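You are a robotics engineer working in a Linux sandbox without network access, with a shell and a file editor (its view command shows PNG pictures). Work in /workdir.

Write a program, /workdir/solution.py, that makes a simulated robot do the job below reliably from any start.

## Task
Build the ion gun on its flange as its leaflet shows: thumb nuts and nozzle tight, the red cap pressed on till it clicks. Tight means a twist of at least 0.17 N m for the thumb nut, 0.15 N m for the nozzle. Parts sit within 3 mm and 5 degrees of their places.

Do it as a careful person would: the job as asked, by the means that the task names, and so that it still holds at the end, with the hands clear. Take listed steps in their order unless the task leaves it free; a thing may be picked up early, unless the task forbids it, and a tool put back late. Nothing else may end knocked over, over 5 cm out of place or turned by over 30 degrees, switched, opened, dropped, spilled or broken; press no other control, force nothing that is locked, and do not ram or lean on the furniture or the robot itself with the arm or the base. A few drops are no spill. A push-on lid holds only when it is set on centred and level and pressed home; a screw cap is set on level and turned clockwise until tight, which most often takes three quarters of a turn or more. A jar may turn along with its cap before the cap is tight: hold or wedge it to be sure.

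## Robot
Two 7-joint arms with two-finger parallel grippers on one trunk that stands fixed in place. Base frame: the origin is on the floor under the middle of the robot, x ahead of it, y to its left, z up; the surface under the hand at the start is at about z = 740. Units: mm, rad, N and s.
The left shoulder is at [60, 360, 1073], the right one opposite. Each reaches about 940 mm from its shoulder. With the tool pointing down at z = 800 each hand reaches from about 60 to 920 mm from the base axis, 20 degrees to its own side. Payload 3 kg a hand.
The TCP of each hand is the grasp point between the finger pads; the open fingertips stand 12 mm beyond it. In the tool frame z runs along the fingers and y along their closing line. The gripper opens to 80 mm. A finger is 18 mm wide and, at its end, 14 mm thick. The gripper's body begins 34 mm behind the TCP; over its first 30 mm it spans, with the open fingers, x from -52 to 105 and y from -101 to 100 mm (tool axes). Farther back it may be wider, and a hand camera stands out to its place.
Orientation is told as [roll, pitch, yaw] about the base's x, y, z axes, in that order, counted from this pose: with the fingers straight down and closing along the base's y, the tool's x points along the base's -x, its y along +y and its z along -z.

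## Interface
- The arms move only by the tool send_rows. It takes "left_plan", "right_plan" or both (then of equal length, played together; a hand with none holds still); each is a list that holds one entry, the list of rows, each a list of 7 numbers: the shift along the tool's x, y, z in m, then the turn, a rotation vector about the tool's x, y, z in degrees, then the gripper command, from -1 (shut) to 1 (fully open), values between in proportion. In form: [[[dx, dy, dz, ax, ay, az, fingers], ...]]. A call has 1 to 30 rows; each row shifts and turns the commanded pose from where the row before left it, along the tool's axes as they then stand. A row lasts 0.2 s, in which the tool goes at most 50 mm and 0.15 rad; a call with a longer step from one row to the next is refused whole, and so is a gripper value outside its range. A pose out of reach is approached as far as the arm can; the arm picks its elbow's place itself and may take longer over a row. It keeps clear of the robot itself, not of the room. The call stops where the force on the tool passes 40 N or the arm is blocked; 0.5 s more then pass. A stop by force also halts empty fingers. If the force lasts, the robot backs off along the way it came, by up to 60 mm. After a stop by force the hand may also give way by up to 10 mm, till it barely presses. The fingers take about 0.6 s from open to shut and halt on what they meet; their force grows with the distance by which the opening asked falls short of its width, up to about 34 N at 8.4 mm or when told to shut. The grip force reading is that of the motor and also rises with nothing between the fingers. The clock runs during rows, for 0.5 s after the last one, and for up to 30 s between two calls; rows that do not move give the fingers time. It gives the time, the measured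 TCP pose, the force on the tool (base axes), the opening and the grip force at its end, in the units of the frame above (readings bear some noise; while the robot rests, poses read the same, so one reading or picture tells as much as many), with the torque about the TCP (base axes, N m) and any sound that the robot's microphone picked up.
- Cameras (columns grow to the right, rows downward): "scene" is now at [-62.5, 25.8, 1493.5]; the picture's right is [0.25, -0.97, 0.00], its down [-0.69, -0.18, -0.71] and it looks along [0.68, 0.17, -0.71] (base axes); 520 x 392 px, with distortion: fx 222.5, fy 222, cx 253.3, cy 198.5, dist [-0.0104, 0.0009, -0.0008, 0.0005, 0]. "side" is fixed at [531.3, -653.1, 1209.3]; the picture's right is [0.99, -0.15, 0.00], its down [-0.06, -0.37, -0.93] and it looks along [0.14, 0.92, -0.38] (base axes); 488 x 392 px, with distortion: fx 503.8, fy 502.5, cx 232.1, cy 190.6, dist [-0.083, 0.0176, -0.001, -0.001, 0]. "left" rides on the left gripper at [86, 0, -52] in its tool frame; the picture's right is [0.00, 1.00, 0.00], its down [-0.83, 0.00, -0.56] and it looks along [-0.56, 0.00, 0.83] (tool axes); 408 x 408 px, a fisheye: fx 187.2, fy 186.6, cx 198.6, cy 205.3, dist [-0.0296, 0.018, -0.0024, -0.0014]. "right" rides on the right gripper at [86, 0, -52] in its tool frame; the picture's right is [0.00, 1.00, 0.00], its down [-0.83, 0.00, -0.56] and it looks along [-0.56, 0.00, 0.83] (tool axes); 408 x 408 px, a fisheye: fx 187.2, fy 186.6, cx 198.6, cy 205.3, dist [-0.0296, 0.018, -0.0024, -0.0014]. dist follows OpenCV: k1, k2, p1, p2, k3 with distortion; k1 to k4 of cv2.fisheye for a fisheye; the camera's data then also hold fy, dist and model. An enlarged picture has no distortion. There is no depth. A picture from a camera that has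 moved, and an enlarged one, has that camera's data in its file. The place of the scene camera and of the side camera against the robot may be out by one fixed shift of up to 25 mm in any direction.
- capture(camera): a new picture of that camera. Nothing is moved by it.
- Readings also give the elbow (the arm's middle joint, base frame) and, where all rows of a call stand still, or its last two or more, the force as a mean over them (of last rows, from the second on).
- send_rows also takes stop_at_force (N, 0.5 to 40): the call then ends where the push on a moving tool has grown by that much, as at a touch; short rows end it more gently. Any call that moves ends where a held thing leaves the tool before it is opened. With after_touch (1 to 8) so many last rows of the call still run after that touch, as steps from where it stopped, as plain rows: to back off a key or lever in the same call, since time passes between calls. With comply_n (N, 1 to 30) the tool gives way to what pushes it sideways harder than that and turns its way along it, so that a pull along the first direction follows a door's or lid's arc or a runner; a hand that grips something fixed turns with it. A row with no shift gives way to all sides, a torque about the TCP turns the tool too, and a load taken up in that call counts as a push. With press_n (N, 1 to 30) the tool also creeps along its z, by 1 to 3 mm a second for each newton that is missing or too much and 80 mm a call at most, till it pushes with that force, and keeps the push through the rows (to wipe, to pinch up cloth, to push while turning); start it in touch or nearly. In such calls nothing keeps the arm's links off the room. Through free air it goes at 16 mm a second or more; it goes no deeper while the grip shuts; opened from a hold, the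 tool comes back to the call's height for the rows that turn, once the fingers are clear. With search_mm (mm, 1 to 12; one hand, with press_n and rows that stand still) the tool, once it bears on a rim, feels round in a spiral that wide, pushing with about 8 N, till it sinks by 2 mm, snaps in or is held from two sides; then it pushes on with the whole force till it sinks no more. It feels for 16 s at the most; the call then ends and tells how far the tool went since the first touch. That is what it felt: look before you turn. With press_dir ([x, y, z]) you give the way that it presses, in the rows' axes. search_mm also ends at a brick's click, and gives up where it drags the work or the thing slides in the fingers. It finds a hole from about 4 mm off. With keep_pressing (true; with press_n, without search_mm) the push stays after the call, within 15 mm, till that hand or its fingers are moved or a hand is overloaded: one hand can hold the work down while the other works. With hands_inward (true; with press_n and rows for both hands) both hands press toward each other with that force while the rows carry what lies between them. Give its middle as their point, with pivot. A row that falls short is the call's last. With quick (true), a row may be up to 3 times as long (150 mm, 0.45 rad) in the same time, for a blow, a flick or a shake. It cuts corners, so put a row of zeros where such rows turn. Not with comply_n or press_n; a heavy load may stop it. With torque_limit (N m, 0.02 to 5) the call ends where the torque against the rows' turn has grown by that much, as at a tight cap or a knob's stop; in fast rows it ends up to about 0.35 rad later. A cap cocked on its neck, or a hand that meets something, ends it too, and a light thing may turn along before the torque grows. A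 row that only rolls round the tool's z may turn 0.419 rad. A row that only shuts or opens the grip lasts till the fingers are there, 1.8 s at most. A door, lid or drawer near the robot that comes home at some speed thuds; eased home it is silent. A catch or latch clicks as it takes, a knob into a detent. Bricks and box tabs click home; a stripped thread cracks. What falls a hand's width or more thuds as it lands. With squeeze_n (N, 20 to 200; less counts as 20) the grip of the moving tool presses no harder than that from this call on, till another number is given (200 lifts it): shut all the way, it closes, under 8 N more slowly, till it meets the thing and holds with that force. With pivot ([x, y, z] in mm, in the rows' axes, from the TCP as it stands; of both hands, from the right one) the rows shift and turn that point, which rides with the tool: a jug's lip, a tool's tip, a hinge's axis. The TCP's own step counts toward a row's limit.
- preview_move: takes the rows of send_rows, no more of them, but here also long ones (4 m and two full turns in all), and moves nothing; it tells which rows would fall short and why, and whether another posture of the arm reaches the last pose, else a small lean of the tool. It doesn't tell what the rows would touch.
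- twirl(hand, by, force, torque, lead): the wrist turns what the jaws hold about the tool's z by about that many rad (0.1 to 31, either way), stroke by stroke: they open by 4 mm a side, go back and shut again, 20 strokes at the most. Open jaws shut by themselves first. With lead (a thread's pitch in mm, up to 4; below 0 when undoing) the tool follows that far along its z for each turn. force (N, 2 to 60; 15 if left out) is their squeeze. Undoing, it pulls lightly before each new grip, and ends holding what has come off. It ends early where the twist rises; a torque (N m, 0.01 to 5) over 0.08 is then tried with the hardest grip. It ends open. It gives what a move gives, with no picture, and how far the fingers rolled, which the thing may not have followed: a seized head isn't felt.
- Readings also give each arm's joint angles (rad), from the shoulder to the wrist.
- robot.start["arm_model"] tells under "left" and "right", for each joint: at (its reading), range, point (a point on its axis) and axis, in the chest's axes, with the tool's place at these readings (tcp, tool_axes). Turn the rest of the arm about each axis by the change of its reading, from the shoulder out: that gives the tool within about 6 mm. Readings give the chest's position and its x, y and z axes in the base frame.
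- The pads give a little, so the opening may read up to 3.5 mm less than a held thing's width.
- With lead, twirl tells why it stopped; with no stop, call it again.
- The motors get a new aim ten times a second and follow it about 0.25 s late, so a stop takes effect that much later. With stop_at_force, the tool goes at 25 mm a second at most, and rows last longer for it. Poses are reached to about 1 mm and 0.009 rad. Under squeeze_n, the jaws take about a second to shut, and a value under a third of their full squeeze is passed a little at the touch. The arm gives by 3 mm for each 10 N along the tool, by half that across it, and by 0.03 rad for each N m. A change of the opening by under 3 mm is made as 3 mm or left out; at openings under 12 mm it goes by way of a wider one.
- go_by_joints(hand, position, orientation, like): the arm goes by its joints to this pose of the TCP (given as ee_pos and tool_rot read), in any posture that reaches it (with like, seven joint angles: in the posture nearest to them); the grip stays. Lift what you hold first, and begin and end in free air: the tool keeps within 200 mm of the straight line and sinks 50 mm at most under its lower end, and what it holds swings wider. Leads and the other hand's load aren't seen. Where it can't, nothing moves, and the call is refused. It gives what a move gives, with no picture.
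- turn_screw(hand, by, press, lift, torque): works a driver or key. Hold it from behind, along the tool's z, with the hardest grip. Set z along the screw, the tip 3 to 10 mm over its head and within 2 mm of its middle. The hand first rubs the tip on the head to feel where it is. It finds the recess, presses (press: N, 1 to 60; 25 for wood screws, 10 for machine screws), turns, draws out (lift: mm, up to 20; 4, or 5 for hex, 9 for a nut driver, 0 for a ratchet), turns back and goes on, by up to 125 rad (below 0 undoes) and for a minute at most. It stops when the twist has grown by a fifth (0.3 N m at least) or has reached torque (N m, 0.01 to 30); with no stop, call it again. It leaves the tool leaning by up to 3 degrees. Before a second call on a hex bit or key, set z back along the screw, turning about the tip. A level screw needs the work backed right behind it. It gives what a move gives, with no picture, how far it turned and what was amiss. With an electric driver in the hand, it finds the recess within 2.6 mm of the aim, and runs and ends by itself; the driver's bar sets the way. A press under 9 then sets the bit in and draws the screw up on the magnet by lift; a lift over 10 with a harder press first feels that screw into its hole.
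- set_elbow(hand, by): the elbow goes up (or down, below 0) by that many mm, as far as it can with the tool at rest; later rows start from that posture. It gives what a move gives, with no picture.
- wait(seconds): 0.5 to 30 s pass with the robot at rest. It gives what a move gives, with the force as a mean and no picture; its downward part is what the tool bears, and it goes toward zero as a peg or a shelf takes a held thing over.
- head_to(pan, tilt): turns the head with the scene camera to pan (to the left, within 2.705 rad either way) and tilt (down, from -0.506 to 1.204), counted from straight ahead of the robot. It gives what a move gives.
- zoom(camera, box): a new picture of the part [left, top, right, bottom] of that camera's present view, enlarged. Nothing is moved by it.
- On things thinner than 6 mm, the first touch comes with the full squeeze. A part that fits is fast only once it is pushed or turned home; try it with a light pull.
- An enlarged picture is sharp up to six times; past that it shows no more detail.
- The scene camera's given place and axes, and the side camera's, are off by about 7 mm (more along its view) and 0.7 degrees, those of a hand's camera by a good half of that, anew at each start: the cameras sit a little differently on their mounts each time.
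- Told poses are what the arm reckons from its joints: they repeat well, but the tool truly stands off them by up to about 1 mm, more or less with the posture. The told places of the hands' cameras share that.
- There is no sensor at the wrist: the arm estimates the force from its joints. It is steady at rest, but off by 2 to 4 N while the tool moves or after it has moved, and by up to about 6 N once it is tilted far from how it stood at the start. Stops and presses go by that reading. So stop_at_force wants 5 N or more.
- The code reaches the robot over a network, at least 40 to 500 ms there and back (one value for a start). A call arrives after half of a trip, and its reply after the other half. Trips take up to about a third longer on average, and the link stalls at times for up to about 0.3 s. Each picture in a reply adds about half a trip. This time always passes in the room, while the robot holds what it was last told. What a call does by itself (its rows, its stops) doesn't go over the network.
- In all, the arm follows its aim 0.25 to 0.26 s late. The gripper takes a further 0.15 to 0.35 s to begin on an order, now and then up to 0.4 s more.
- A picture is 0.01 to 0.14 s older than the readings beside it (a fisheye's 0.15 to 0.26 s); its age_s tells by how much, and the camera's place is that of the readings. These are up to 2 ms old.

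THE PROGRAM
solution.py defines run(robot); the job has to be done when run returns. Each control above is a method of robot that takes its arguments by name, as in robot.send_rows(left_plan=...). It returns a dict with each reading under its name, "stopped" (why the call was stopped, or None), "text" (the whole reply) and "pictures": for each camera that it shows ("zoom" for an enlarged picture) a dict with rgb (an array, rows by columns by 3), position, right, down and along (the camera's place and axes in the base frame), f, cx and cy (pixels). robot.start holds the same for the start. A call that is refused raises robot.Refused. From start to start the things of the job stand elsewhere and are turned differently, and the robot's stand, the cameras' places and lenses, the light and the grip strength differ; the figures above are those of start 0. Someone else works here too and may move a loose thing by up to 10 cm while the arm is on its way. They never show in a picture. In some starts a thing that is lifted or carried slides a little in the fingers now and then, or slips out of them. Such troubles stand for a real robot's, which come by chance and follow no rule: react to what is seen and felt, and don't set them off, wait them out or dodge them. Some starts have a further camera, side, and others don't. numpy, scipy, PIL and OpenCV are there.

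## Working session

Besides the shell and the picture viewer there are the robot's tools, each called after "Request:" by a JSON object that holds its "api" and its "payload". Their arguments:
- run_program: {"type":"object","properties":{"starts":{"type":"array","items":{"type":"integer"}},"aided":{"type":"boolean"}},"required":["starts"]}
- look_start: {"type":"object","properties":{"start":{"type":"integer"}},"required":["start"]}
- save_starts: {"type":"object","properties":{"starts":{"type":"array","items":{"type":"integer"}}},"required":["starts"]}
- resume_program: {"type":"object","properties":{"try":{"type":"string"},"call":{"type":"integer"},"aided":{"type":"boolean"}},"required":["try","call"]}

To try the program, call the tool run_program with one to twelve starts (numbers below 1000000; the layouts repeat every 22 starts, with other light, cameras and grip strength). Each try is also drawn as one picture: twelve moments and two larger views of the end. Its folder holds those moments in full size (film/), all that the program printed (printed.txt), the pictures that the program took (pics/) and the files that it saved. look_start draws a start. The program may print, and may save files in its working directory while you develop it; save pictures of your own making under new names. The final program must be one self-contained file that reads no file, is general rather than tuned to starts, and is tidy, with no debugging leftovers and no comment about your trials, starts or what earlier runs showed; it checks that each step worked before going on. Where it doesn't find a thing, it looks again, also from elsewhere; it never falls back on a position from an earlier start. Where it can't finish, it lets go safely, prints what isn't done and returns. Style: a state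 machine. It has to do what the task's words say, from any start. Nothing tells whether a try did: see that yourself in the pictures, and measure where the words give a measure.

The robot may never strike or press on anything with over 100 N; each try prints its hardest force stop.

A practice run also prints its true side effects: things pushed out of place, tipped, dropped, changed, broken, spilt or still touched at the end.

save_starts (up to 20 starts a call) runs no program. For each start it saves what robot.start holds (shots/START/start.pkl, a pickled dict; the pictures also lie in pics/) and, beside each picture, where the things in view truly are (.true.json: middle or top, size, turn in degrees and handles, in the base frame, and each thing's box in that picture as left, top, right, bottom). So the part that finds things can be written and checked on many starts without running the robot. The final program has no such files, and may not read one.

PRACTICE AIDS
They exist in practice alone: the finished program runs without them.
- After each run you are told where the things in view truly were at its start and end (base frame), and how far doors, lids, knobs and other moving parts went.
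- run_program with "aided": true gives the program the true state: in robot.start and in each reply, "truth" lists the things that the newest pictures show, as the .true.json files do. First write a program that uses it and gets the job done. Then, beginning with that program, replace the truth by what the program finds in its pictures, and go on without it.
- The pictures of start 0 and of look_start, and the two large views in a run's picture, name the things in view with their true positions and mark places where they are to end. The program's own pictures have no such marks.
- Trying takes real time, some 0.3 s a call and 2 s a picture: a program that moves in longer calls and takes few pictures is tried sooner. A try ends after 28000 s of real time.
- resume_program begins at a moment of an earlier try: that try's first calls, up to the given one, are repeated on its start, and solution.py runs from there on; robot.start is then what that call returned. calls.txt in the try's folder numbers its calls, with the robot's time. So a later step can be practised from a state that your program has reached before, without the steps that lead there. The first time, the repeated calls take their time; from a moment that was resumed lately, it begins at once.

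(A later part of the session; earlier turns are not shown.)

```bash
cd /workdir; cat src/e_bench.py
```

```text
# --------------------------------------------------------------------------- the bench

def depth_inside(polygon, points):
    """How far inside a convex, counter-clockwise polygon the points are; negative outside."""
    inward = unit(np.roll(polygon, -1, 0) - polygon)[:, ::-1] * (-1, 1)
    return (np.asarray(points)[..., :2] @ inward.T - (polygon * inward).sum(1)).min(-1)


def mosaic(views, images, points):
    """The mean of the images at each point, over the views that show it."""
    total, count = np.zeros(points.shape[:-1]), np.zeros(points.shape[:-1])
    for view, image in zip(views, images):
        uv = view.project(points)
        known = sample(view.known, uv)
        total, count = total + known * sample(image.astype(np.float32), uv), count + known
    return (total / np.maximum(count, 0.5)).astype(np.float32)


def patch_outline(mask, points):
    """The points round the mask's largest patch."""
    mask = cv2.morphologyEx(mask.astype(np.uint8), cv2.MORPH_OPEN, np.ones((5, 5), np.uint8))
    contours, _ = cv2.findContours(mask, cv2.RETR_EXTERNAL, cv2.CHAIN_APPROX_NONE)
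    if not contours:
        raise Trouble("the table and its mat were not seen")
    columns, rows = max(contours, key=cv2.contourArea)[:, 0].T
    return points[rows, columns, :2].astype(np.float32)


def orientations(kind):
    """The ways that a part can lie, coarsely: first the usual ones, then those that lean on something."""
    if kind.plate:
        leans = [polar(tilt * DEG, a * DEG) for tilt in (14, 28) for a in range(0, 360, 45)]
        return [[turn(lean) @ turn_z(spin * DEG) for lean in group for spin in range(0, 120, step)]
                for group, step in (([np.zeros(3)], 6), (leans, 12))]

    def tilted(tilts, ways):
        counts = [(tilt, max(1, round(ways * np.sin(tilt * DEG)))) for tilt in tilts if tilt <= 90 or not kind.either_way]
        return [turn_z(2 * np.pi * k / count) @ turn_y(tilt * DEG) for tilt, count in counts for k in range(count)]
    return [tilted((0, 90, 180), 1.7 * kind.shape.size), tilted((22, 45, 68, 112, 135, 158), 16)]


def best_views(shape, point, views):
    """The three views that show a shape at the point best, and their patches round it."""
    around = point + grid(*[np.array([-0.5, 0, 0.5]) * shape.radius] * 2, [0]).reshape(-1, 3)
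    views = sorted((view for view in views if view.shows(around).mean() > 0.3),
                   key=lambda view: -view.scale(point) * view.shows(around).mean() ** 2)[:3]
    scale = np.clip(min((view.scale(point) for view in views), default=0), 1.5, 3.5)
    return views, [view.patch(point, shape.size + 16, scale) for view in views]


class Bench:
    """What is known of the table, the mat, the flange and the things on them."""
    AREA = (440, 1000), (-640, 800)

    def __init__(self):
        self.flange = Frame(np.array([0, 0, 740 + MAT_HEIGHT + FLANGE_HEIGHT]))
        self.kit = self.flange      # where the flange stood at first, which tells where the mat lies
        self.table = None           # its outline
        self.loose = []             # things
        self.built = []             # the seats that are filled

    @property
    def mat(self):
        return self.kit(MAT)[:, :2]

    @property
    def mat_z(self):
        return self.kit.pos[2] - FLANGE_HEIGHT

    @property
    def table_z(self):
        return self.mat_z - MAT_HEIGHT

    @property
    def travel_z(self):
        """A height for the TCP at which a held part clears the finished gun."""
        return self.flange.pos[2] + 145

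    def with_loose(self, gone, *new):
        """The bench as it would be without one thing, and with others."""
        bench = copy(self)
        bench.loose = [thing for thing in self.loose if thing is not gone] + list(new)
        return bench

    def floor(self, points, margin=0.0):
        """The height of the table or the mat under the points."""
        return np.where(depth_inside(self.mat, points) > -margin, self.mat_z, self.table_z)

    def plane(self, z=0.0, step=2.0):
        return grid(*(np.arange(*span, step) for span in self.AREA), [z])[:, :, 0]

    def find_table(self, views):
        points = self.plane(self.table_z)
        covered = mosaic(views, [(table < 0.13) | (mat < 0.2) for table, mat in (v.ground() for v in views)], points)
        outline = cv2.convexHull(patch_outline(covered > 0.5, points))
        self.table = cv2.approxPolyDP(outline, 2, True)[:, 0].astype(float)

    def find_flange(self, views):
        """Finds the flange by its holes, in the middle of the blue mat."""
        points = self.plane(self.mat_z)
        blue = mosaic(views, [view.ground()[1] < 0.2 for view in views], points) > 0.7
        place = np.r_[cv2.minAreaRect(patch_outline(blue, points))[0], self.flange.pos[2]]
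        frames = [Frame(place, turn_z(yaw * DEG)) for yaw in range(-180, 180, 3)]
        shifts = grid(np.arange(-20, 21), np.arange(-20, 21), (-6, 0, 6)).reshape(-1, 3)
        holes = place + np.array(HOLES)
        near = sorted(views, key=lambda view: -view.scale(place) * view.shows(holes).mean() ** 2)[:3]
        score, found = search(FLANGE, None, near, frames, shifts, 0.7)[0]
        if score < 10:
            raise Trouble("the flange was not seen")
        self.flange = self.kit = Frame(np.r_[found.pos[:2], place[2]], found.rot)

    def seated(self, seat, height=None):
        """A part's frame at its seat, or over it at this height."""
        return self.flange @ Frame(np.r_[seat.at, seat.home if height is None else height])

    def covers(self):
        return [(FLANGE, self.flange)] + [(seat.kind.shape, self.seated(seat)) for seat in self.built]

    def fixtures(self):
        return self.covers() + [(FITTINGS, self.kit)]

    def obstacles(self, near, without=None):
        """Points on all that stands round a place, the mat's edges included."""
        corners = self.kit(MAT)
        points = [np.linspace(a, b, 200) for a, b in zip(corners, np.roll(corners, 1, 0))]
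        points += [frame(shape.skin) for shape, frame in self.fixtures()]
        points = np.vstack(points + [thing.skin for thing in self.loose if thing is not without])
        return points[np.linalg.norm(points[:, :2] - near[:2], axis=1) < 150]

    def masked(self, view):
        """The view without the gun and the mat's fittings."""
        return view.without(view.silhouette([frame(hull) for shape, frame in self.fixtures() for hull in shape.hulls]))

    def off_table(self, view):
        return depth_inside(self.table, view.floor_points(self.table_z)) < 3

    def wary(self, view):
        """The view with little trust in the mat's label, and in what is seen past the table's edge."""
        depth = depth_inside(self.kit(LABEL)[:, :2], view.floor_points(self.mat_z))
        return view.without(np.where(np.abs(depth) < 1.5, 0.9, 0.7 * ((depth > 0) | self.off_table(view))))

    def seeds(self, kind, views, points):
        """The places where the views agree that there is enough of this kind's colour."""
        shape = kind.shape
        width = 56 if kind.plate else min(2 * shape.radius, max(shape.height, 1.4 * shape.radius))
        step = points[1, 0, 0] - points[0, 0, 0]
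        evidence = [np.maximum(view.evidence(kind.colour), 0) for view in views]
        points, floor = points.copy(), self.floor(points)
        masses, lifts = [], np.array([shape.height / 2, min(shape.radius, 12.0)])
        for lift in lifts:
            points[..., 2] = floor + lift
            mass = mosaic(views, evidence, points) * (depth_inside(self.table, points) > 3)
            masses.append(cv2.GaussianBlur(mass, (0, 0), 0.25 * width / step, borderType=cv2.BORDER_CONSTANT))
        points[..., 2], mass = floor + lifts[np.argmax(masses, 0)], np.max(masses, 0)
        window = np.ones((int(0.7 * width / step) * 2 + 1,) * 2, np.uint8)
        peaks = (mass >= cv2.dilate(mass, window)) & (mass > 0.3)
        return points[peaks][np.argsort(-mass[peaks])]

    def fit(self, kind, seed, views):
        """The pose near the seed in which this kind explains the views best, or None."""
        shape = kind.shape
        views, patches = best_views(shape, seed, views)
        if not views:
            return None
        offsets = np.arange(-1, 1.01, 0.1) * np.clip(0.6 * shape.size, 4, 18)
        edge = depth_inside(self.mat, seed)
        levels = [0.0] if edge < -shape.size - 5 else [MAT_HEIGHT] if edge > shape.size else [0, 4, 8, MAT_HEIGHT]
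        best = None
        for rots in orientations(kind):
            frames = [Frame(np.r_[(seed - rot @ shape.middle)[:2], self.table_z - (shape.corners @ rot[2]).min()], rot)
                      for rot in rots]
            coarse = search(shape, kind.colour, views, frames, grid(offsets, offsets, levels).reshape(-1, 3),
                            0.7 if kind.plate else np.clip(20 / shape.size, 1.35, 1.6))
            things = [self.polish(kind, frame, patches) for _, frame in coarse[:4]]
            best = max(things + [best] * bool(best), key=lambda thing: thing.score)
            if best.match > 0.85 or best.score < 0:
                break
        return best

    def polish(self, kind, frame, views):
        """Refines a pose. One that rests flat or on its side is preferred to one that leans."""
        shape = kind.shape

        def settled(start, leeway, reaches):
            def place(values, _=None):
                return nudged(start, shape.middle, values[:3], values[3:])
            found = place(refine(shape, views, place, leeway, reaches))
            score, match = judge(shape, kind.colour, views, found)
            corners = found(shape.corners)
            gap = (corners[:, 2] - self.floor(corners, -1.5)).min()
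            return Thing(kind, found, score - 4 * max(0, abs(gap) - 1.5), match)

        best = settled(frame, [3, 3, 2, 0.3, 0.3, 0.3], (2.5, 1.8, 1.2, 0.8, 0.6))
        frame = best.frame
        lean = wrap(frame.tilt, np.pi / 2)
        if abs(lean) < 15 * DEG:
            frame = nudged(frame, shape.middle, np.zeros(3), lean * unit(np.cross(frame.axis, UP)))
            frame = frame.shifted((self.floor(best.middle) - frame(shape.corners)[:, 2].min()) * UP)
            resting = settled(frame, [2, 2, 0.3, 1e-4, 1e-4, 0.3], (1.5, 1.0, 0.6))
            if resting.score > 0.93 * best.score:
                best = resting
        if kind.either_way and best.frame.axis[2] < 0:
            best.frame = Frame(best.frame((0, 0, shape.height)), best.frame.rot @ turn_y(np.pi))
        return best

    def detect(self, views, kinds, points, expected=(), others=(), doubted=()):
        """The things that the views show over a grid of points.

        Those `expected` are first tried where they were, and those `doubted` are weighed
        against what else is found; `others` are known and left out.
        """
        def worth(thing):
            near = [view for view in views if view.frames(thing.middle)]
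            return judge(thing.kind.shape, thing.kind.colour, near, thing.frame)[0] if near else 0

        def seen_again(thing):
            patches = best_views(thing.kind.shape, thing.middle, views)[1]
            return self.polish(thing.kind, thing.frame, patches) if patches else None

        def explain(thing):
            hulls = [thing.frame(hull) for hull in thing.kind.shape.hulls]
            for k, view in enumerate(views):
                mask = cv2.dilate(view.silhouette(hulls), np.ones((5, 5), np.uint8))
                views[k], seeding[k] = view.without(mask), seeding[k].without(mask)

        def take_best(trials, least_match):
            trials = [(worth(trial), trial) for trial in trials if trial and trial.match > least_match]
            for score, trial in sorted(trials, key=lambda item: -item[0]):
                inside = trial.middle + 0.6 * (trial.skin - trial.middle)
                if trial.score > 22 and worth(trial) > max(0.5 * score, 8) \
                        and not any(thing.contains(inside) for thing in things):
                    things.append(trial)
                    explain(trial)

        views, things = [self.masked(view) for view in views], []
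        seeding = [view.without(self.off_table(view)) for view in views]
        views = [self.wary(view) for view in views]
        for other in others:
            explain(other)
        hints = [seen_again(thing) for thing in [*expected, *doubted]]
        take_best(hints[:len(expected)], 0.75)
        for group in ([kind for kind in kinds if kind.plate], [kind for kind in kinds if not kind.plate]):
            trials = [self.fit(kind, seed, views) for kind in group for seed in self.seeds(kind, seeding, points)]
            take_best(trials + [hint for hint in hints if hint and hint.kind in group and hint not in things], 0.4)
        return things

    def confirm(self, thing, view):
        """The small level shift that brings a thing to where the view shows it; None if it isn't there."""
        shape, views = thing.kind.shape, [self.wary(self.masked(view))]
        covers = [(other.kind.shape, other.frame) for other in self.loose
                  if other is not thing and np.linalg.norm(other.middle - thing.middle) < 100]

        def place(values, _=None):
            return thing.frame.shifted(np.r_[values, 0])
        shift = refine(shape, views, place, [2, 2], (2, 1.2, 0.8, 0.6), covers)
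        match = judge(shape, thing.kind.colour, views, place(shift), covers)[1]
        return np.r_[shift, 0] if match > 0.55 * thing.match and np.linalg.norm(shift) < 3 else None

    def sight_flange(self, view, covers=()):
        """Follows the flange, which can shift and turn a little between its blocks."""
        covers = self.covers()[1:] + list(covers)

        def settled(start):
            def place(values, _=None):
                return nudged(start, np.zeros(3), np.r_[values[:2], 0], values[2] * UP)
            found = place(refine(FLANGE, [view], place, [1.5, 1.5, 0.02], (1.8, 1.2, 0.8, 0.6), covers))
            return judge(FLANGE, None, [view], found, covers)[1], found

        match, found = settled(self.flange)
        if match < 0.6:
            frames = [self.flange @ Frame(np.zeros(3), turn_z(yaw * DEG)) for yaw in np.arange(-28, 28.1, 1.4)]
            shifts = grid(*[np.arange(-4, 4.1, 0.5)] * 2, [0]).reshape(-1, 3)
            match, found = settled(search(FLANGE, None, [view], frames, shifts, 1.5, covers)[0][1])
        if match > 0.45:
            self.flange = found
        return match > 0.45

    def rise(self, seat, views):
        """How far over its seat the views show the part; None if they don't show it."""
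        shape, colour, covers = seat.kind.shape, seat.kind.colour, self.covers()
        shifts = np.outer(np.arange(-2, seat.entry - seat.home + 3, 0.4), UP)
        start = search(shape, colour, views, [self.seated(seat)], shifts, 2.0, covers)[0][1]

        def place(values, _=None):
            return nudged(start, np.zeros(3), values[:3], values[3] * UP)
        found = place(refine(shape, views, place, [0.3, 0.3, 2, 0.01], (1.2, 0.8, 0.6), covers))
        match = judge(shape, colour, views, found, covers)[1]
        return self.flange.local(found.pos)[2] - seat.home if match > 0.4 else None

    def is_bare(self, spot, radius, view, carried):
        """Whether the view shows nothing but the mat and known things within the radius of the spot."""
        hulls = [thing.frame(hull) for thing in self.loose + [carried] for hull in thing.kind.shape.hulls]
        margin = np.ones((int(6 * view.scale(spot)) + 1,) * 2, np.uint8)
        unexplained = cv2.erode(self.masked(view).without(view.silhouette(hulls)).known, margin)
        near = np.linalg.norm((view.floor_points(self.mat_z) - spot)[..., :2], axis=2) < radius
        return (unexplained * near * (np.minimum(*view.ground()) > 0.25)).sum() < 60 * view.scale(spot) ** 2


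def measure_held(hand, kind, held):
    """Looks at the part in the fingers, which was taken at `held`. Returns its frame in the tool's.

    One picture tells little about depth, so a part that has moved is taken to have slid downward.
    """
    shape, tool = kind.shape, hand.frame
    expected = tool @ held
    views = [hand.look(expected(shape.middle), shape.size + 9)]
    ray, closing = unit(expected(shape.middle) - views[0].frame.pos), tool.rot[:, 1]
    axes, pinched = np.stack([np.cross(closing, UP), closing, UP]), expected.local(tool((0, 0, 6)))

    def settled(start, leeway):
        def moved(values):
            return nudged(start, pinched, values[:3] @ axes, values[3] * start.axis + values[4] * closing)

        def place(values, _=None):
            return moved(values).shifted(values[5] * ray)
        values = refine(shape, views, place, leeway, (1.5, 1.0, 0.6, 0.4))
        return *judge(shape, kind.colour, views, place(values)), moved(values)

    score, match, found = settled(expected, [0.1, 0.2, 1.0, 0.05, 0.01, 3])
    swung = [nudged(expected, pinched, np.zeros(3), angle * DEG * closing) for angle in range(-24, 25, 4)]
    shifts = np.outer(np.arange(-10, 5, 0.25), UP)
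    slid = search(shape, kind.colour, views, swung, shifts, np.clip(40 / shape.size, 1.2, 4))[0][1]
    other = settled(slid, [0.1, 0.2, 2, 0.1, 0.1, 3])
    if other[0] > 1.1 * score:
        score, match, found = other
    if match < 0.4:
        raise Trouble(f"the {kind.name} is not seen in the fingers")
    return tool.inverse() @ found


MOUNT_LEEWAY = np.array([20, 20, 10, 0.2, 6, 6, 6, 0.02, 0.02, 0.02])


def corrections(flange, values):
    """The flange and the camera's mount that ten values stand for."""
    return Frame(flange.pos + values[:3], turn_z(values[3]) @ flange.rot), Frame(values[4:7], turn(values[7:]))


def misplaced(flange, values, view):
    """Where the flange seems to be to a view that lacks the correction of its mount."""
    flange, mount = corrections(flange, values)
    return view.frame @ mount.inverse() @ view.frame.inverse() @ flange


def calibrate(hand, bench, shots):
    """Finds how the camera sits on its mount from pictures of the flange's holes. Returns the flange's frame."""
    hand.mount = Frame(np.zeros(3))
    start, marks = bench.flange, FLANGE.points[::8]
    offsets = np.arange(-14, 14.1, 0.7)
    frames = [Frame(start.pos, turn_z(yaw * DEG) @ start.rot) for yaw in (-3, 0, 3)]
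    views, sightings = [], []
    for view in map(hand.view, shots):
        _, rough = search(FLANGE, None, [view], frames, grid(offsets, offsets, [0.0]).reshape(-1, 3), 1.0)[0]

        def free(values, _=None):
            return nudged(rough, np.zeros(3), values[:3], values[3:])
        seen = free(refine(FLANGE, [view], free, [5, 5, 5, 0.01, 0.01, 0.05], (2.5, 2, 1.2, 0.8)))
        if judge(FLANGE, None, [view], seen)[1] > 0.5:
            views.append(view)
            sightings.append(view.project(seen(marks)))
    if len(views) < 4:
        raise Trouble(f"the {hand.side} camera did not see the flange well")

    def misses(values):
        return np.concatenate([(view.project(misplaced(start, values, view)(marks)) - uv).ravel()
                               for view, uv in zip(views, sightings)] + [values / MOUNT_LEEWAY])
    first = least_squares(misses, 0 * MOUNT_LEEWAY, x_scale=MOUNT_LEEWAY, loss="soft_l1").x
    values = first + refine(FLANGE, views, lambda more, view: misplaced(start, first + more, view), MOUNT_LEEWAY,
                            (1.2, 0.8, 0.6))
    if np.median([judge(FLANGE, None, [view], misplaced(start, values, view))[1] for view in views]) < 0.5:
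        raise Trouble(f"the {hand.side} camera's pictures of the flange do not agree")
    flange, hand.mount = corrections(start, values)
    return flange
```

```bash
cd /workdir; cat src/f_plan.py
```

```text
# --------------------------------------------------------------------------- planning

LOOK_HEIGHT = 115.0     # of the TCP over the flange, where the empty hand clears the finished gun


def viewpoints(hand, bench, point, distances):
    """Poses within reach from which the hand's camera sees the point."""
    poses = []
    for yaw, pitch, off, distance in product(np.arange(-180, 106, 15) * DEG * hand.outward, (-0.45, -0.2, 0.05, 0.3),
                                             (-0.55, -0.2, 0.15), distances):
        rot = tool_rot(yaw, pitch)
        ray = rot @ CAMERA.rot @ (0, np.sin(off), np.cos(off))
        pose = Pose(point - distance * ray - rot @ CAMERA.pos, yaw, pitch)
        if ray[2] < -0.6 and pose.pos[2] > bench.flange.pos[2] + LOOK_HEIGHT and hand.strain(pose) < 0.8:
            poses.append(pose)
    return poses


def telling_viewpoints(hand, bench, count):
    """The viewpoints of the flange that together tell most about how the camera sits on its mount."""
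    poses = viewpoints(hand, bench, bench.flange.pos, (190, 250, 330))
    marks, slopes = FLANGE.points[::16], []
    for pose in poses:
        view = View(np.zeros((1, 1)), pose.frame @ CAMERA, 1000, (0, 0))
        moved = [view.project(misplaced(bench.flange, step, view)(marks)) for step in np.diag(MOUNT_LEEWAY) * 1e-3]
        slope = (np.array(moved) - view.project(bench.flange(marks))).reshape(len(moved), -1) * 1e3
        slopes.append(slope @ slope.T)
    chosen, known = [], np.eye(len(MOUNT_LEEWAY))
    while poses and len(chosen) < count:
        best = np.argmax([np.linalg.slogdet(known + slope)[1] for slope in slopes])
        chosen.append(poses.pop(best))
        known = known + slopes.pop(best)
    return sorted(chosen, key=lambda pose: -pose.yaw * hand.outward)


def spread_views(hand, bench, point, radius, count, distance=175):
    """Views of the point, past the gun and from well apart, with little turning of the wrist."""
    poses = [pose for pose in viewpoints(hand, bench, point, (distance, 1.35 * distance))
             if np.linalg.norm((point - bench.flange.pos)[:2]) < 60
             or not GUN.hides(bench.flange.local(point[None]), bench.flange.local(pose.frame(CAMERA.pos)))[0]]
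    rays = np.array([point - pose.frame(CAMERA.pos) for pose in poses]).reshape(-1, 3)
    yaws = np.array([pose.yaw for pose in poses])
    merit = -np.array([0.2 * abs(pose.pitch) + 0.2 * hand.strain(pose) for pose in poses])
    merit -= np.linalg.norm(rays, axis=1) / 400 + np.abs(unit(rays)[:, 2] + 0.8)
    views, apart = [], np.full(len(poses), 0.75)
    for _ in range(min(len(poses), count + 8)):
        best = np.argmax(merit + apart - 0.15 * np.abs(yaws - hand.pose.yaw))
        merit[best] = -np.inf
        path = hand.route(poses[best], bench.flange.pos[2] + LOOK_HEIGHT)
        if path:
            hand.move(*path)
            views.append(hand.look(point, radius))
            apart = np.minimum(apart, np.linalg.norm(unit(rays) - unit(rays[best]), axis=1))
        else:
            merit -= 0.5 * (np.abs(yaws - yaws[best]) < 0.3)
        if len(views) == count:
            break
    return views


def clearance(frame, boxes, points):
    """The distance from the boxes, which ride on the frame, to the nearest point; 30 at the most."""
    local = frame.local(points)
    local = local[((local > boxes[:, :3].min(0) - 30) & (local < boxes[:, 3:].max(0) + 30)).all(1)][:, None]
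    beyond = np.maximum(boxes[:, :3] - local, local - boxes[:, 3:]).astype(np.float32)
    return float((np.linalg.norm(np.maximum(beyond, 0), axis=2) + np.minimum(beyond.max(2), 0)).min(initial=30))


def room(bench, pose, gap, points, own=None, lifts=(0, 12)):
    """How clear of the points the hand stays as it comes down to the pose; 0 if it meets the floor or `own`."""
    frame, boxes = pose.frame, gripper_boxes(gap)
    corners = frame(box_corners(boxes).reshape(-1, 3))
    if (corners[:, 2] - bench.floor(corners)).min() < 0.9 or (own is not None and clearance(frame, boxes, own) < 0.7):
        return 0.0
    points, least = points[points[:, 2] > corners[:, 2].min() - 6], np.inf
    for lift in lifts:
        if least > 0:
            least = min(least, clearance(frame.shifted(lift * UP), boxes, points))
    return least


def pinch(point, yaw, pitch, tip, offset=0.0):
    """The pose with the pads' middle `offset` past the point and their lowest corner at the height `tip`."""
    middle = np.r_[point[:2], tip + 9 * (np.cos(pitch) + abs(np.sin(pitch)))] + polar(offset, yaw)
    return Pose(middle - 3 * tool_rot(yaw, pitch)[:, 2], yaw, pitch)


def squared(kind, held):
    """A part's frame in the tool once the fingers have shut on its sides."""
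    middle = kind.shape.middle
    return nudged(held, middle, -held(middle) * (0, 1, 0), np.cross(held.axis, unit(held.axis * (1, 0, 1))))


def upright_pitch(held):
    return float(np.arctan2(held.axis[0], -held.axis[2]))


def upright_at(held, foot, yaw):
    """The pose that holds the part upright with its foot at this place."""
    pitch = upright_pitch(held)
    return Pose(foot - tool_rot(yaw, pitch) @ held.pos, yaw, pitch)


@dataclass(eq=False)
class Plan:
    """How to take a thing, and where to bring it: to its seat, or to a free spot if it has none."""
    hand: Hand
    thing: Thing
    take: Pose
    held: Frame         # the thing in the tool's frame
    width: float        # of the thing between the fingers
    gap: float          # to which the fingers open round it
    cost: float
    put: Pose = None
    seat: Seat = None
    by_ends: bool = False
    turns_left: int = 0     # quarter turns until the thing stands upright, once it is put down


ENOUGH_ROOM = 1.2
SLACKS, LET_GO = (9.0, 5.0), 5.0    # by which the fingers open wider than a part: to take it, and at its seat
PITCHES = np.array([-33, -22, -10, 0, 15, 32, 38, 43, 48]) * DEG


def tight(clear):
    return 6 / max(clear, 0.1)


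def roomy_gap(bench, pose, width, points, own):
    """The opening with which the hand best gets round a thing, and the cost of that; (None, inf) if it can't."""
    for slack in SLACKS:
        clear = room(bench, pose, width + slack, points, own)
        if clear > ENOUGH_ROOM:
            return width + slack, tight(clear) + 0.6 * (SLACKS[0] - slack)
    return None, np.inf


def fitting_plans(hands, bench, thing, seat):
    """The ways to bring an upright part straight to its seat, best first."""
    kind, plans = thing.kind, []
    if thing.frame.tilt > 7 * DEG:
        return plans
    width, own = 2 * kind.grip[0], thing.skin
    around, gun = bench.obstacles(thing.middle, thing), bench.obstacles(bench.flange.pos, thing)
    for rank, (tip, pitch, offset) in enumerate(product(seat.tips, np.array(seat.pitches) * DEG, seat.offsets)):
        if len(plans) > 60 and rank >= len(seat.offsets) * len(seat.pitches):
            break
        grip = pinch(np.zeros(3), 0, pitch, tip, offset).frame.inverse()
        foot = bench.flange(np.r_[seat.at, max(seat.home, seat.lowest - tip)])
        takes, puts = [], []
        for step in range(24):
            for hand in hands:
                for yaw in hand.yaws(bench.flange.heading + step * 15 * DEG):
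                    put = upright_at(grip, foot, yaw)
                    strain = max(hand.strain(put), hand.strain(put.at_height(bench.travel_z)))
                    if strain < 0.9:
                        puts.append((hand, step, put, strain))
                for yaw in hand.yaws(thing.frame.heading * kind.plate + step * 15 * DEG):
                    lean = np.arctan2(thing.frame.axis @ polar(1, yaw), thing.frame.axis[2])
                    middle = tool_rot(yaw, pitch + lean) @ grip(kind.shape.middle)
                    take = Pose(thing.middle - middle, yaw, pitch + lean)
                    if hand.strain(take) < 0.9:
                        takes.append((hand, step, take, hand.strain(take)))
        at_seat = {step: room(bench, put, width + LET_GO, gun, lifts=range(0, 90, 10))
                   for step, put in {step: put for _, step, put, _ in puts}.items()}
        if max(at_seat.values(), default=0) <= ENOUGH_ROOM:
            continue
        at_thing = {step: roomy_gap(bench, take, width, around, own)
                    for step, take in {step: take for _, step, take, _ in takes}.items()}
        for hand, step, take, strain in takes:
            gap, cost = at_thing[step]
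            ends = [(tight(at_seat[end]) + 2 * far + 0.3 * abs(put.yaw - take.yaw), put) for other, end, put, far in puts
                    if other is hand and at_seat[end] > ENOUGH_ROOM and not (kind.plate and (end - step) % 8)]
            if gap and ends:
                more, put = min(ends, key=lambda end: end[0])
                cost += more + 2 * strain + 0.25 * rank + 0.3 * abs(offset) + hand.pose.apart(take) / 500
                plans.append(Plan(hand, thing, take, squared(kind, take.frame.inverse() @ thing.frame), width, gap,
                                  cost, put, seat))
    return sorted(plans, key=lambda plan: plan.cost)


def setting_down(kind, held):
    """The pitch at which to set a held part down, the cost of that, and the quarter turns that are then left to do.

    The part is stood upright if the wrist gets near enough to that, else laid on its side,
    from where the next hold stands it up.
    """
    upright = upright_pitch(held)
    goals = [(upright, 0), (upright + np.pi, 0 if kind.either_way else 2), (upright + np.pi / 2, 1),
             (upright - np.pi / 2, 1)]
    options = []
    for goal, left in goals[:1] if kind.plate else goals:
        pitch = np.clip(wrap(goal), PITCHES[0], PITCHES[-1])
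        short = abs(wrap(goal) - pitch) / DEG
        options.append((pitch, 12 * left + (short / 7) ** 2 + abs(pitch) + 100 * (short > 18), left))
    return min(options, key=lambda option: option[1])


def holds(hands, bench, thing):
    """The ways to take a thing in order to set it down better, without regard to what stands round it.

    Each one's `put` is meant for a spot at the origin.
    """
    kind, frame = thing.kind, thing.frame
    radius, bottom, top = kind.grip
    band = frame(np.outer(np.linspace(bottom, top, 21), UP))
    lying = np.arctan2(frame.axis[1], frame.axis[0])
    yaws = np.r_[lying, lying + np.pi, bench.kit.heading + np.arange(24) * 15 * DEG]
    ways = [(yaw, False) for yaw in yaws if abs(frame.axis @ polar(1, yaw + np.pi / 2)) < 0.14]
    if abs(frame.tilt - np.pi / 2) < 20 * DEG:
        ways += [(lying + np.pi / 2, True), (lying - np.pi / 2, True)]
    floor = bench.floor(thing.middle[None])[0]
    tips = [tip for tip in floor + np.arange(-10.5, 24, 2.5) if tip > bench.table_z + 1]
    plans = []
    for (yaw, by_ends), pitch in product(ways, PITCHES):
        arms = [(hand, way, strain) for hand in hands for way in hand.yaws(yaw)
                if (strain := hand.strain(Pose(thing.middle + 9 * UP, way, pitch))) < 1]
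        for offset, tip in product((0, 3, -3, 6, -6), tips if arms else ()):
            take = pinch(thing.middle if by_ends else band[10], yaw, pitch, tip, offset)
            held = take.frame.inverse() @ frame
            x, _, z = (held(kind.shape.middle) if by_ends else take.frame.local(band)).T
            if by_ends:
                contact = 8 * (abs(x) < 6 and -3 < z < 9) - 0.4 * abs(offset)
            else:
                contact = ((np.abs(x) < 8.2) & (z > -5.2) & (z < 11.2)).mean() * (top - bottom)
            if contact < 4.5:
                continue
            if by_ends:
                width, (put_pitch, cost, left) = kind.shape.height, (pitch, 15 + abs(pitch), 1)
            else:
                width, askew, held = 2 * radius, abs(held.axis[1]), squared(kind, held)
                put_pitch, cost, left = setting_down(kind, held)
                cost += 20 * askew
            rot = tool_rot(0, put_pitch)
            lowest = (held(kind.shape.corners) @ rot[2]).min()
            drop = max(0.4, 1.6 + lowest - (box_corners(gripper_boxes(width)) @ rot[2]).min())
            if drop > 7 or cost > 100:
                continue
            put = Pose(np.r_[-(rot @ held(kind.shape.middle))[:2], drop - lowest], 0, put_pitch)
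            cost += 0.7 * drop + 0.8 * max(0, 9 - contact) + abs(pitch) + 0.1 * abs(offset)
            for hand, way, strain in arms:
                pose = Pose(take.pos, way, pitch)
                plans.append(Plan(hand, thing, pose, held, width, 0, cost + 2 * strain + hand.pose.apart(pose) / 500,
                                  put, by_ends=by_ends, turns_left=left))
    return sorted(plans, key=lambda plan: plan.cost)


def free_spots(bench, thing, mover, fitters):
    """Places on the mat where the mover can set a thing down and one of the fitters can take it, best first."""
    spots = bench.kit(grid(np.arange(-120, 121, 12), np.arange(-300, 301, 12), [-FLANGE_HEIGHT]).reshape(-1, 3))
    points = np.vstack([bench.kit(FITTINGS.skin)] + [other.skin for other in bench.loose if other is not thing])
    free = np.minimum(cKDTree(points[:, :2]).query(spots[:, :2])[0], depth_inside(bench.mat, spots) - 5)
    free -= thing.kind.shape.size
    good = (free > 6) & (np.linalg.norm(spots - bench.flange.pos, axis=1) > 130)
    costs = []
    for spot, clear in zip(spots[good], free[good]):
        pose = Pose(spot + 20 * UP)
        strain = max(mover.strain(pose), min(hand.strain(pose) for hand in fitters))
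        costs.append(150 / clear + 6 * strain ** 2 + spot[0] / 100 + np.linalg.norm(spot - thing.middle) / 300)
    chosen = []
    for spot in spots[good][np.argsort(costs)]:
        if len(chosen) < 8 and all(np.linalg.norm(spot - other) > 35 for other in chosen):
            chosen.append(spot)
    return chosen


def at_rest(bench, kind, frame):
    """Where a part that is let go at this frame settles."""
    shape = kind.shape
    frame = nudged(frame, shape.middle, np.zeros(3), wrap(frame.tilt, np.pi / 2) * unit(np.cross(frame.axis, UP)))
    if kind.either_way and frame.axis[2] < -0.5:
        frame = Frame(frame.pos)
    return Thing(kind, frame.shifted((bench.floor(frame(shape.middle)) - frame(shape.corners)[:, 2].min()) * UP))


def strain_to_stand(hands, thing):
    """The least strain with which a hand can take a lying part so as to stand it up."""
    heading = np.arctan2(thing.frame.axis[1], thing.frame.axis[0])
    ways = [(heading, PITCHES[-1]), (heading + np.pi, PITCHES[0])]
    ways += [(yaw + np.pi, pitch) for yaw, pitch in ways if thing.kind.either_way]
    return min(hand.strain(Pose(thing.middle, way, pitch)) for yaw, pitch in ways for hand in hands
               for way in hand.yaws(yaw))


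def placed(hands, bench, plan, spot):
    """The plan with the best pose over the spot for letting go, or None."""
    points, options = bench.obstacles(spot, plan.thing), []
    for yaw in np.arange(-210, 121, 30) * DEG * plan.hand.outward:
        put = Pose(spot + turn_z(yaw) @ plan.put.pos, yaw, plan.put.pitch)
        strain = max(plan.hand.strain(put), plan.hand.strain(put.at_height(bench.travel_z)))
        if strain < 0.8 and (clear := room(bench, put, plan.width + 14, points)) > 4:
            if plan.turns_left == 1:
                strain += 2 * strain_to_stand(hands, at_rest(bench, plan.thing.kind, put.frame @ plan.held))
            options.append((3 * tight(clear) + 3 * strain + 0.3 * abs(yaw - plan.take.yaw), put))
    return replace(plan, put=min(options, key=lambda option: option[0])[1]) if options else None


def moving_plans(hands, bench, thing, fitters, turns_left=2):
    """The ways to bring a thing to a free spot with no more than so many quarter turns left to do, best first."""
    around, own, plans = bench.obstacles(thing.middle, thing), thing.skin, []
    for plan in holds(hands, bench, thing):
        if len(plans) > 5 and plan.cost > sorted(other.cost for other in plans)[5]:
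            break
        if plan.turns_left <= turns_left:
            plan.gap, cost = roomy_gap(bench, plan.take, plan.width, around, own)
            plan.cost += cost
            plans += [plan] * bool(plan.gap)
    plans = sorted(plans, key=lambda plan: plan.cost)[:6]
    spots = {hand: free_spots(bench, thing, hand, fitters) for hand in {plan.hand for plan in plans}}
    pairs = [(plan.cost + rank, plan, spot) for plan in plans for rank, spot in enumerate(spots[plan.hand])]
    return filter(None, (placed(hands, bench, *pair[1:]) for pair in sorted(pairs, key=lambda pair: pair[0])))


def plans_toward(hands, bench, thing, seat, turns_left=2):
    """The next steps that bring a thing to its seat, best first. A move counts if there is a way on from its end."""
    yield from fitting_plans(hands, bench, thing, seat)[:12]
    if turns_left < 0:
        return
    over_seat = Pose(bench.seated(seat, seat.home + 20).pos, 0, seat.pitches[0] * DEG)
    fitters = [hand for hand in hands if hand.strain(over_seat) <= max(0.8, min(h.strain(over_seat) for h in hands))]
    for plan in islice(moving_plans(hands, bench, thing, fitters, turns_left), 4 + 4 * turns_left):
        moved = at_rest(bench, thing.kind, plan.put.frame @ plan.held)
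        if any(plans_toward(hands, bench.with_loose(thing, moved), moved, seat, plan.turns_left - 1)):
            yield plan


def in_the_way(hands, bench, thing, seat):
    """The neighbours of a thing that can't be taken: first one without which it could be, then the nearest."""
    near = sorted((other for other in bench.loose if other is not thing),
                  key=lambda other: np.linalg.norm(other.middle - thing.middle))
    near = [other for other in near[:4] if np.linalg.norm(other.middle - thing.middle) < 130]
    yield from (other for other in near if any(plans_toward(hands, bench.with_loose(other), thing, seat)))
    yield from near


def pushing_poses(hands, bench, top):
    """(hand, pose) pairs in which the shut fingertips' lower edge bears on a point beside the plates, best first."""
    gun, boxes, options = bench.obstacles(top), gripper_boxes(0), []
    inward = np.arctan2(*(bench.flange.pos - top)[1::-1])
    for pitch, offset in product(np.array([-45, -41, -37, -33, 45, 50]) * DEG, (0, 1, 2, 3, 4)):
        yaw = inward + np.pi * (pitch > 0)
        edge = tool_rot(yaw, pitch) @ (-np.sign(pitch) * boxes[0, 3], 0, boxes[0, 5])
        pose = Pose(top - polar(offset, inward) - edge, yaw, pitch)
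        if room(bench, pose, 0, gun, lifts=range(-3, 90, 4)) > ENOUGH_ROOM:
            poses = [(hand, Pose(pose.pos, way, pitch)) for hand in hands for way in hand.yaws(yaw)]
            options += [(offset + 3 * hand.strain(way) + hand.pose.apart(way) / 200, hand, way)
                        for hand, way in poses if hand.strain(way) < 1]
    return [option[1:] for option in sorted(options, key=lambda option: option[0])]
```

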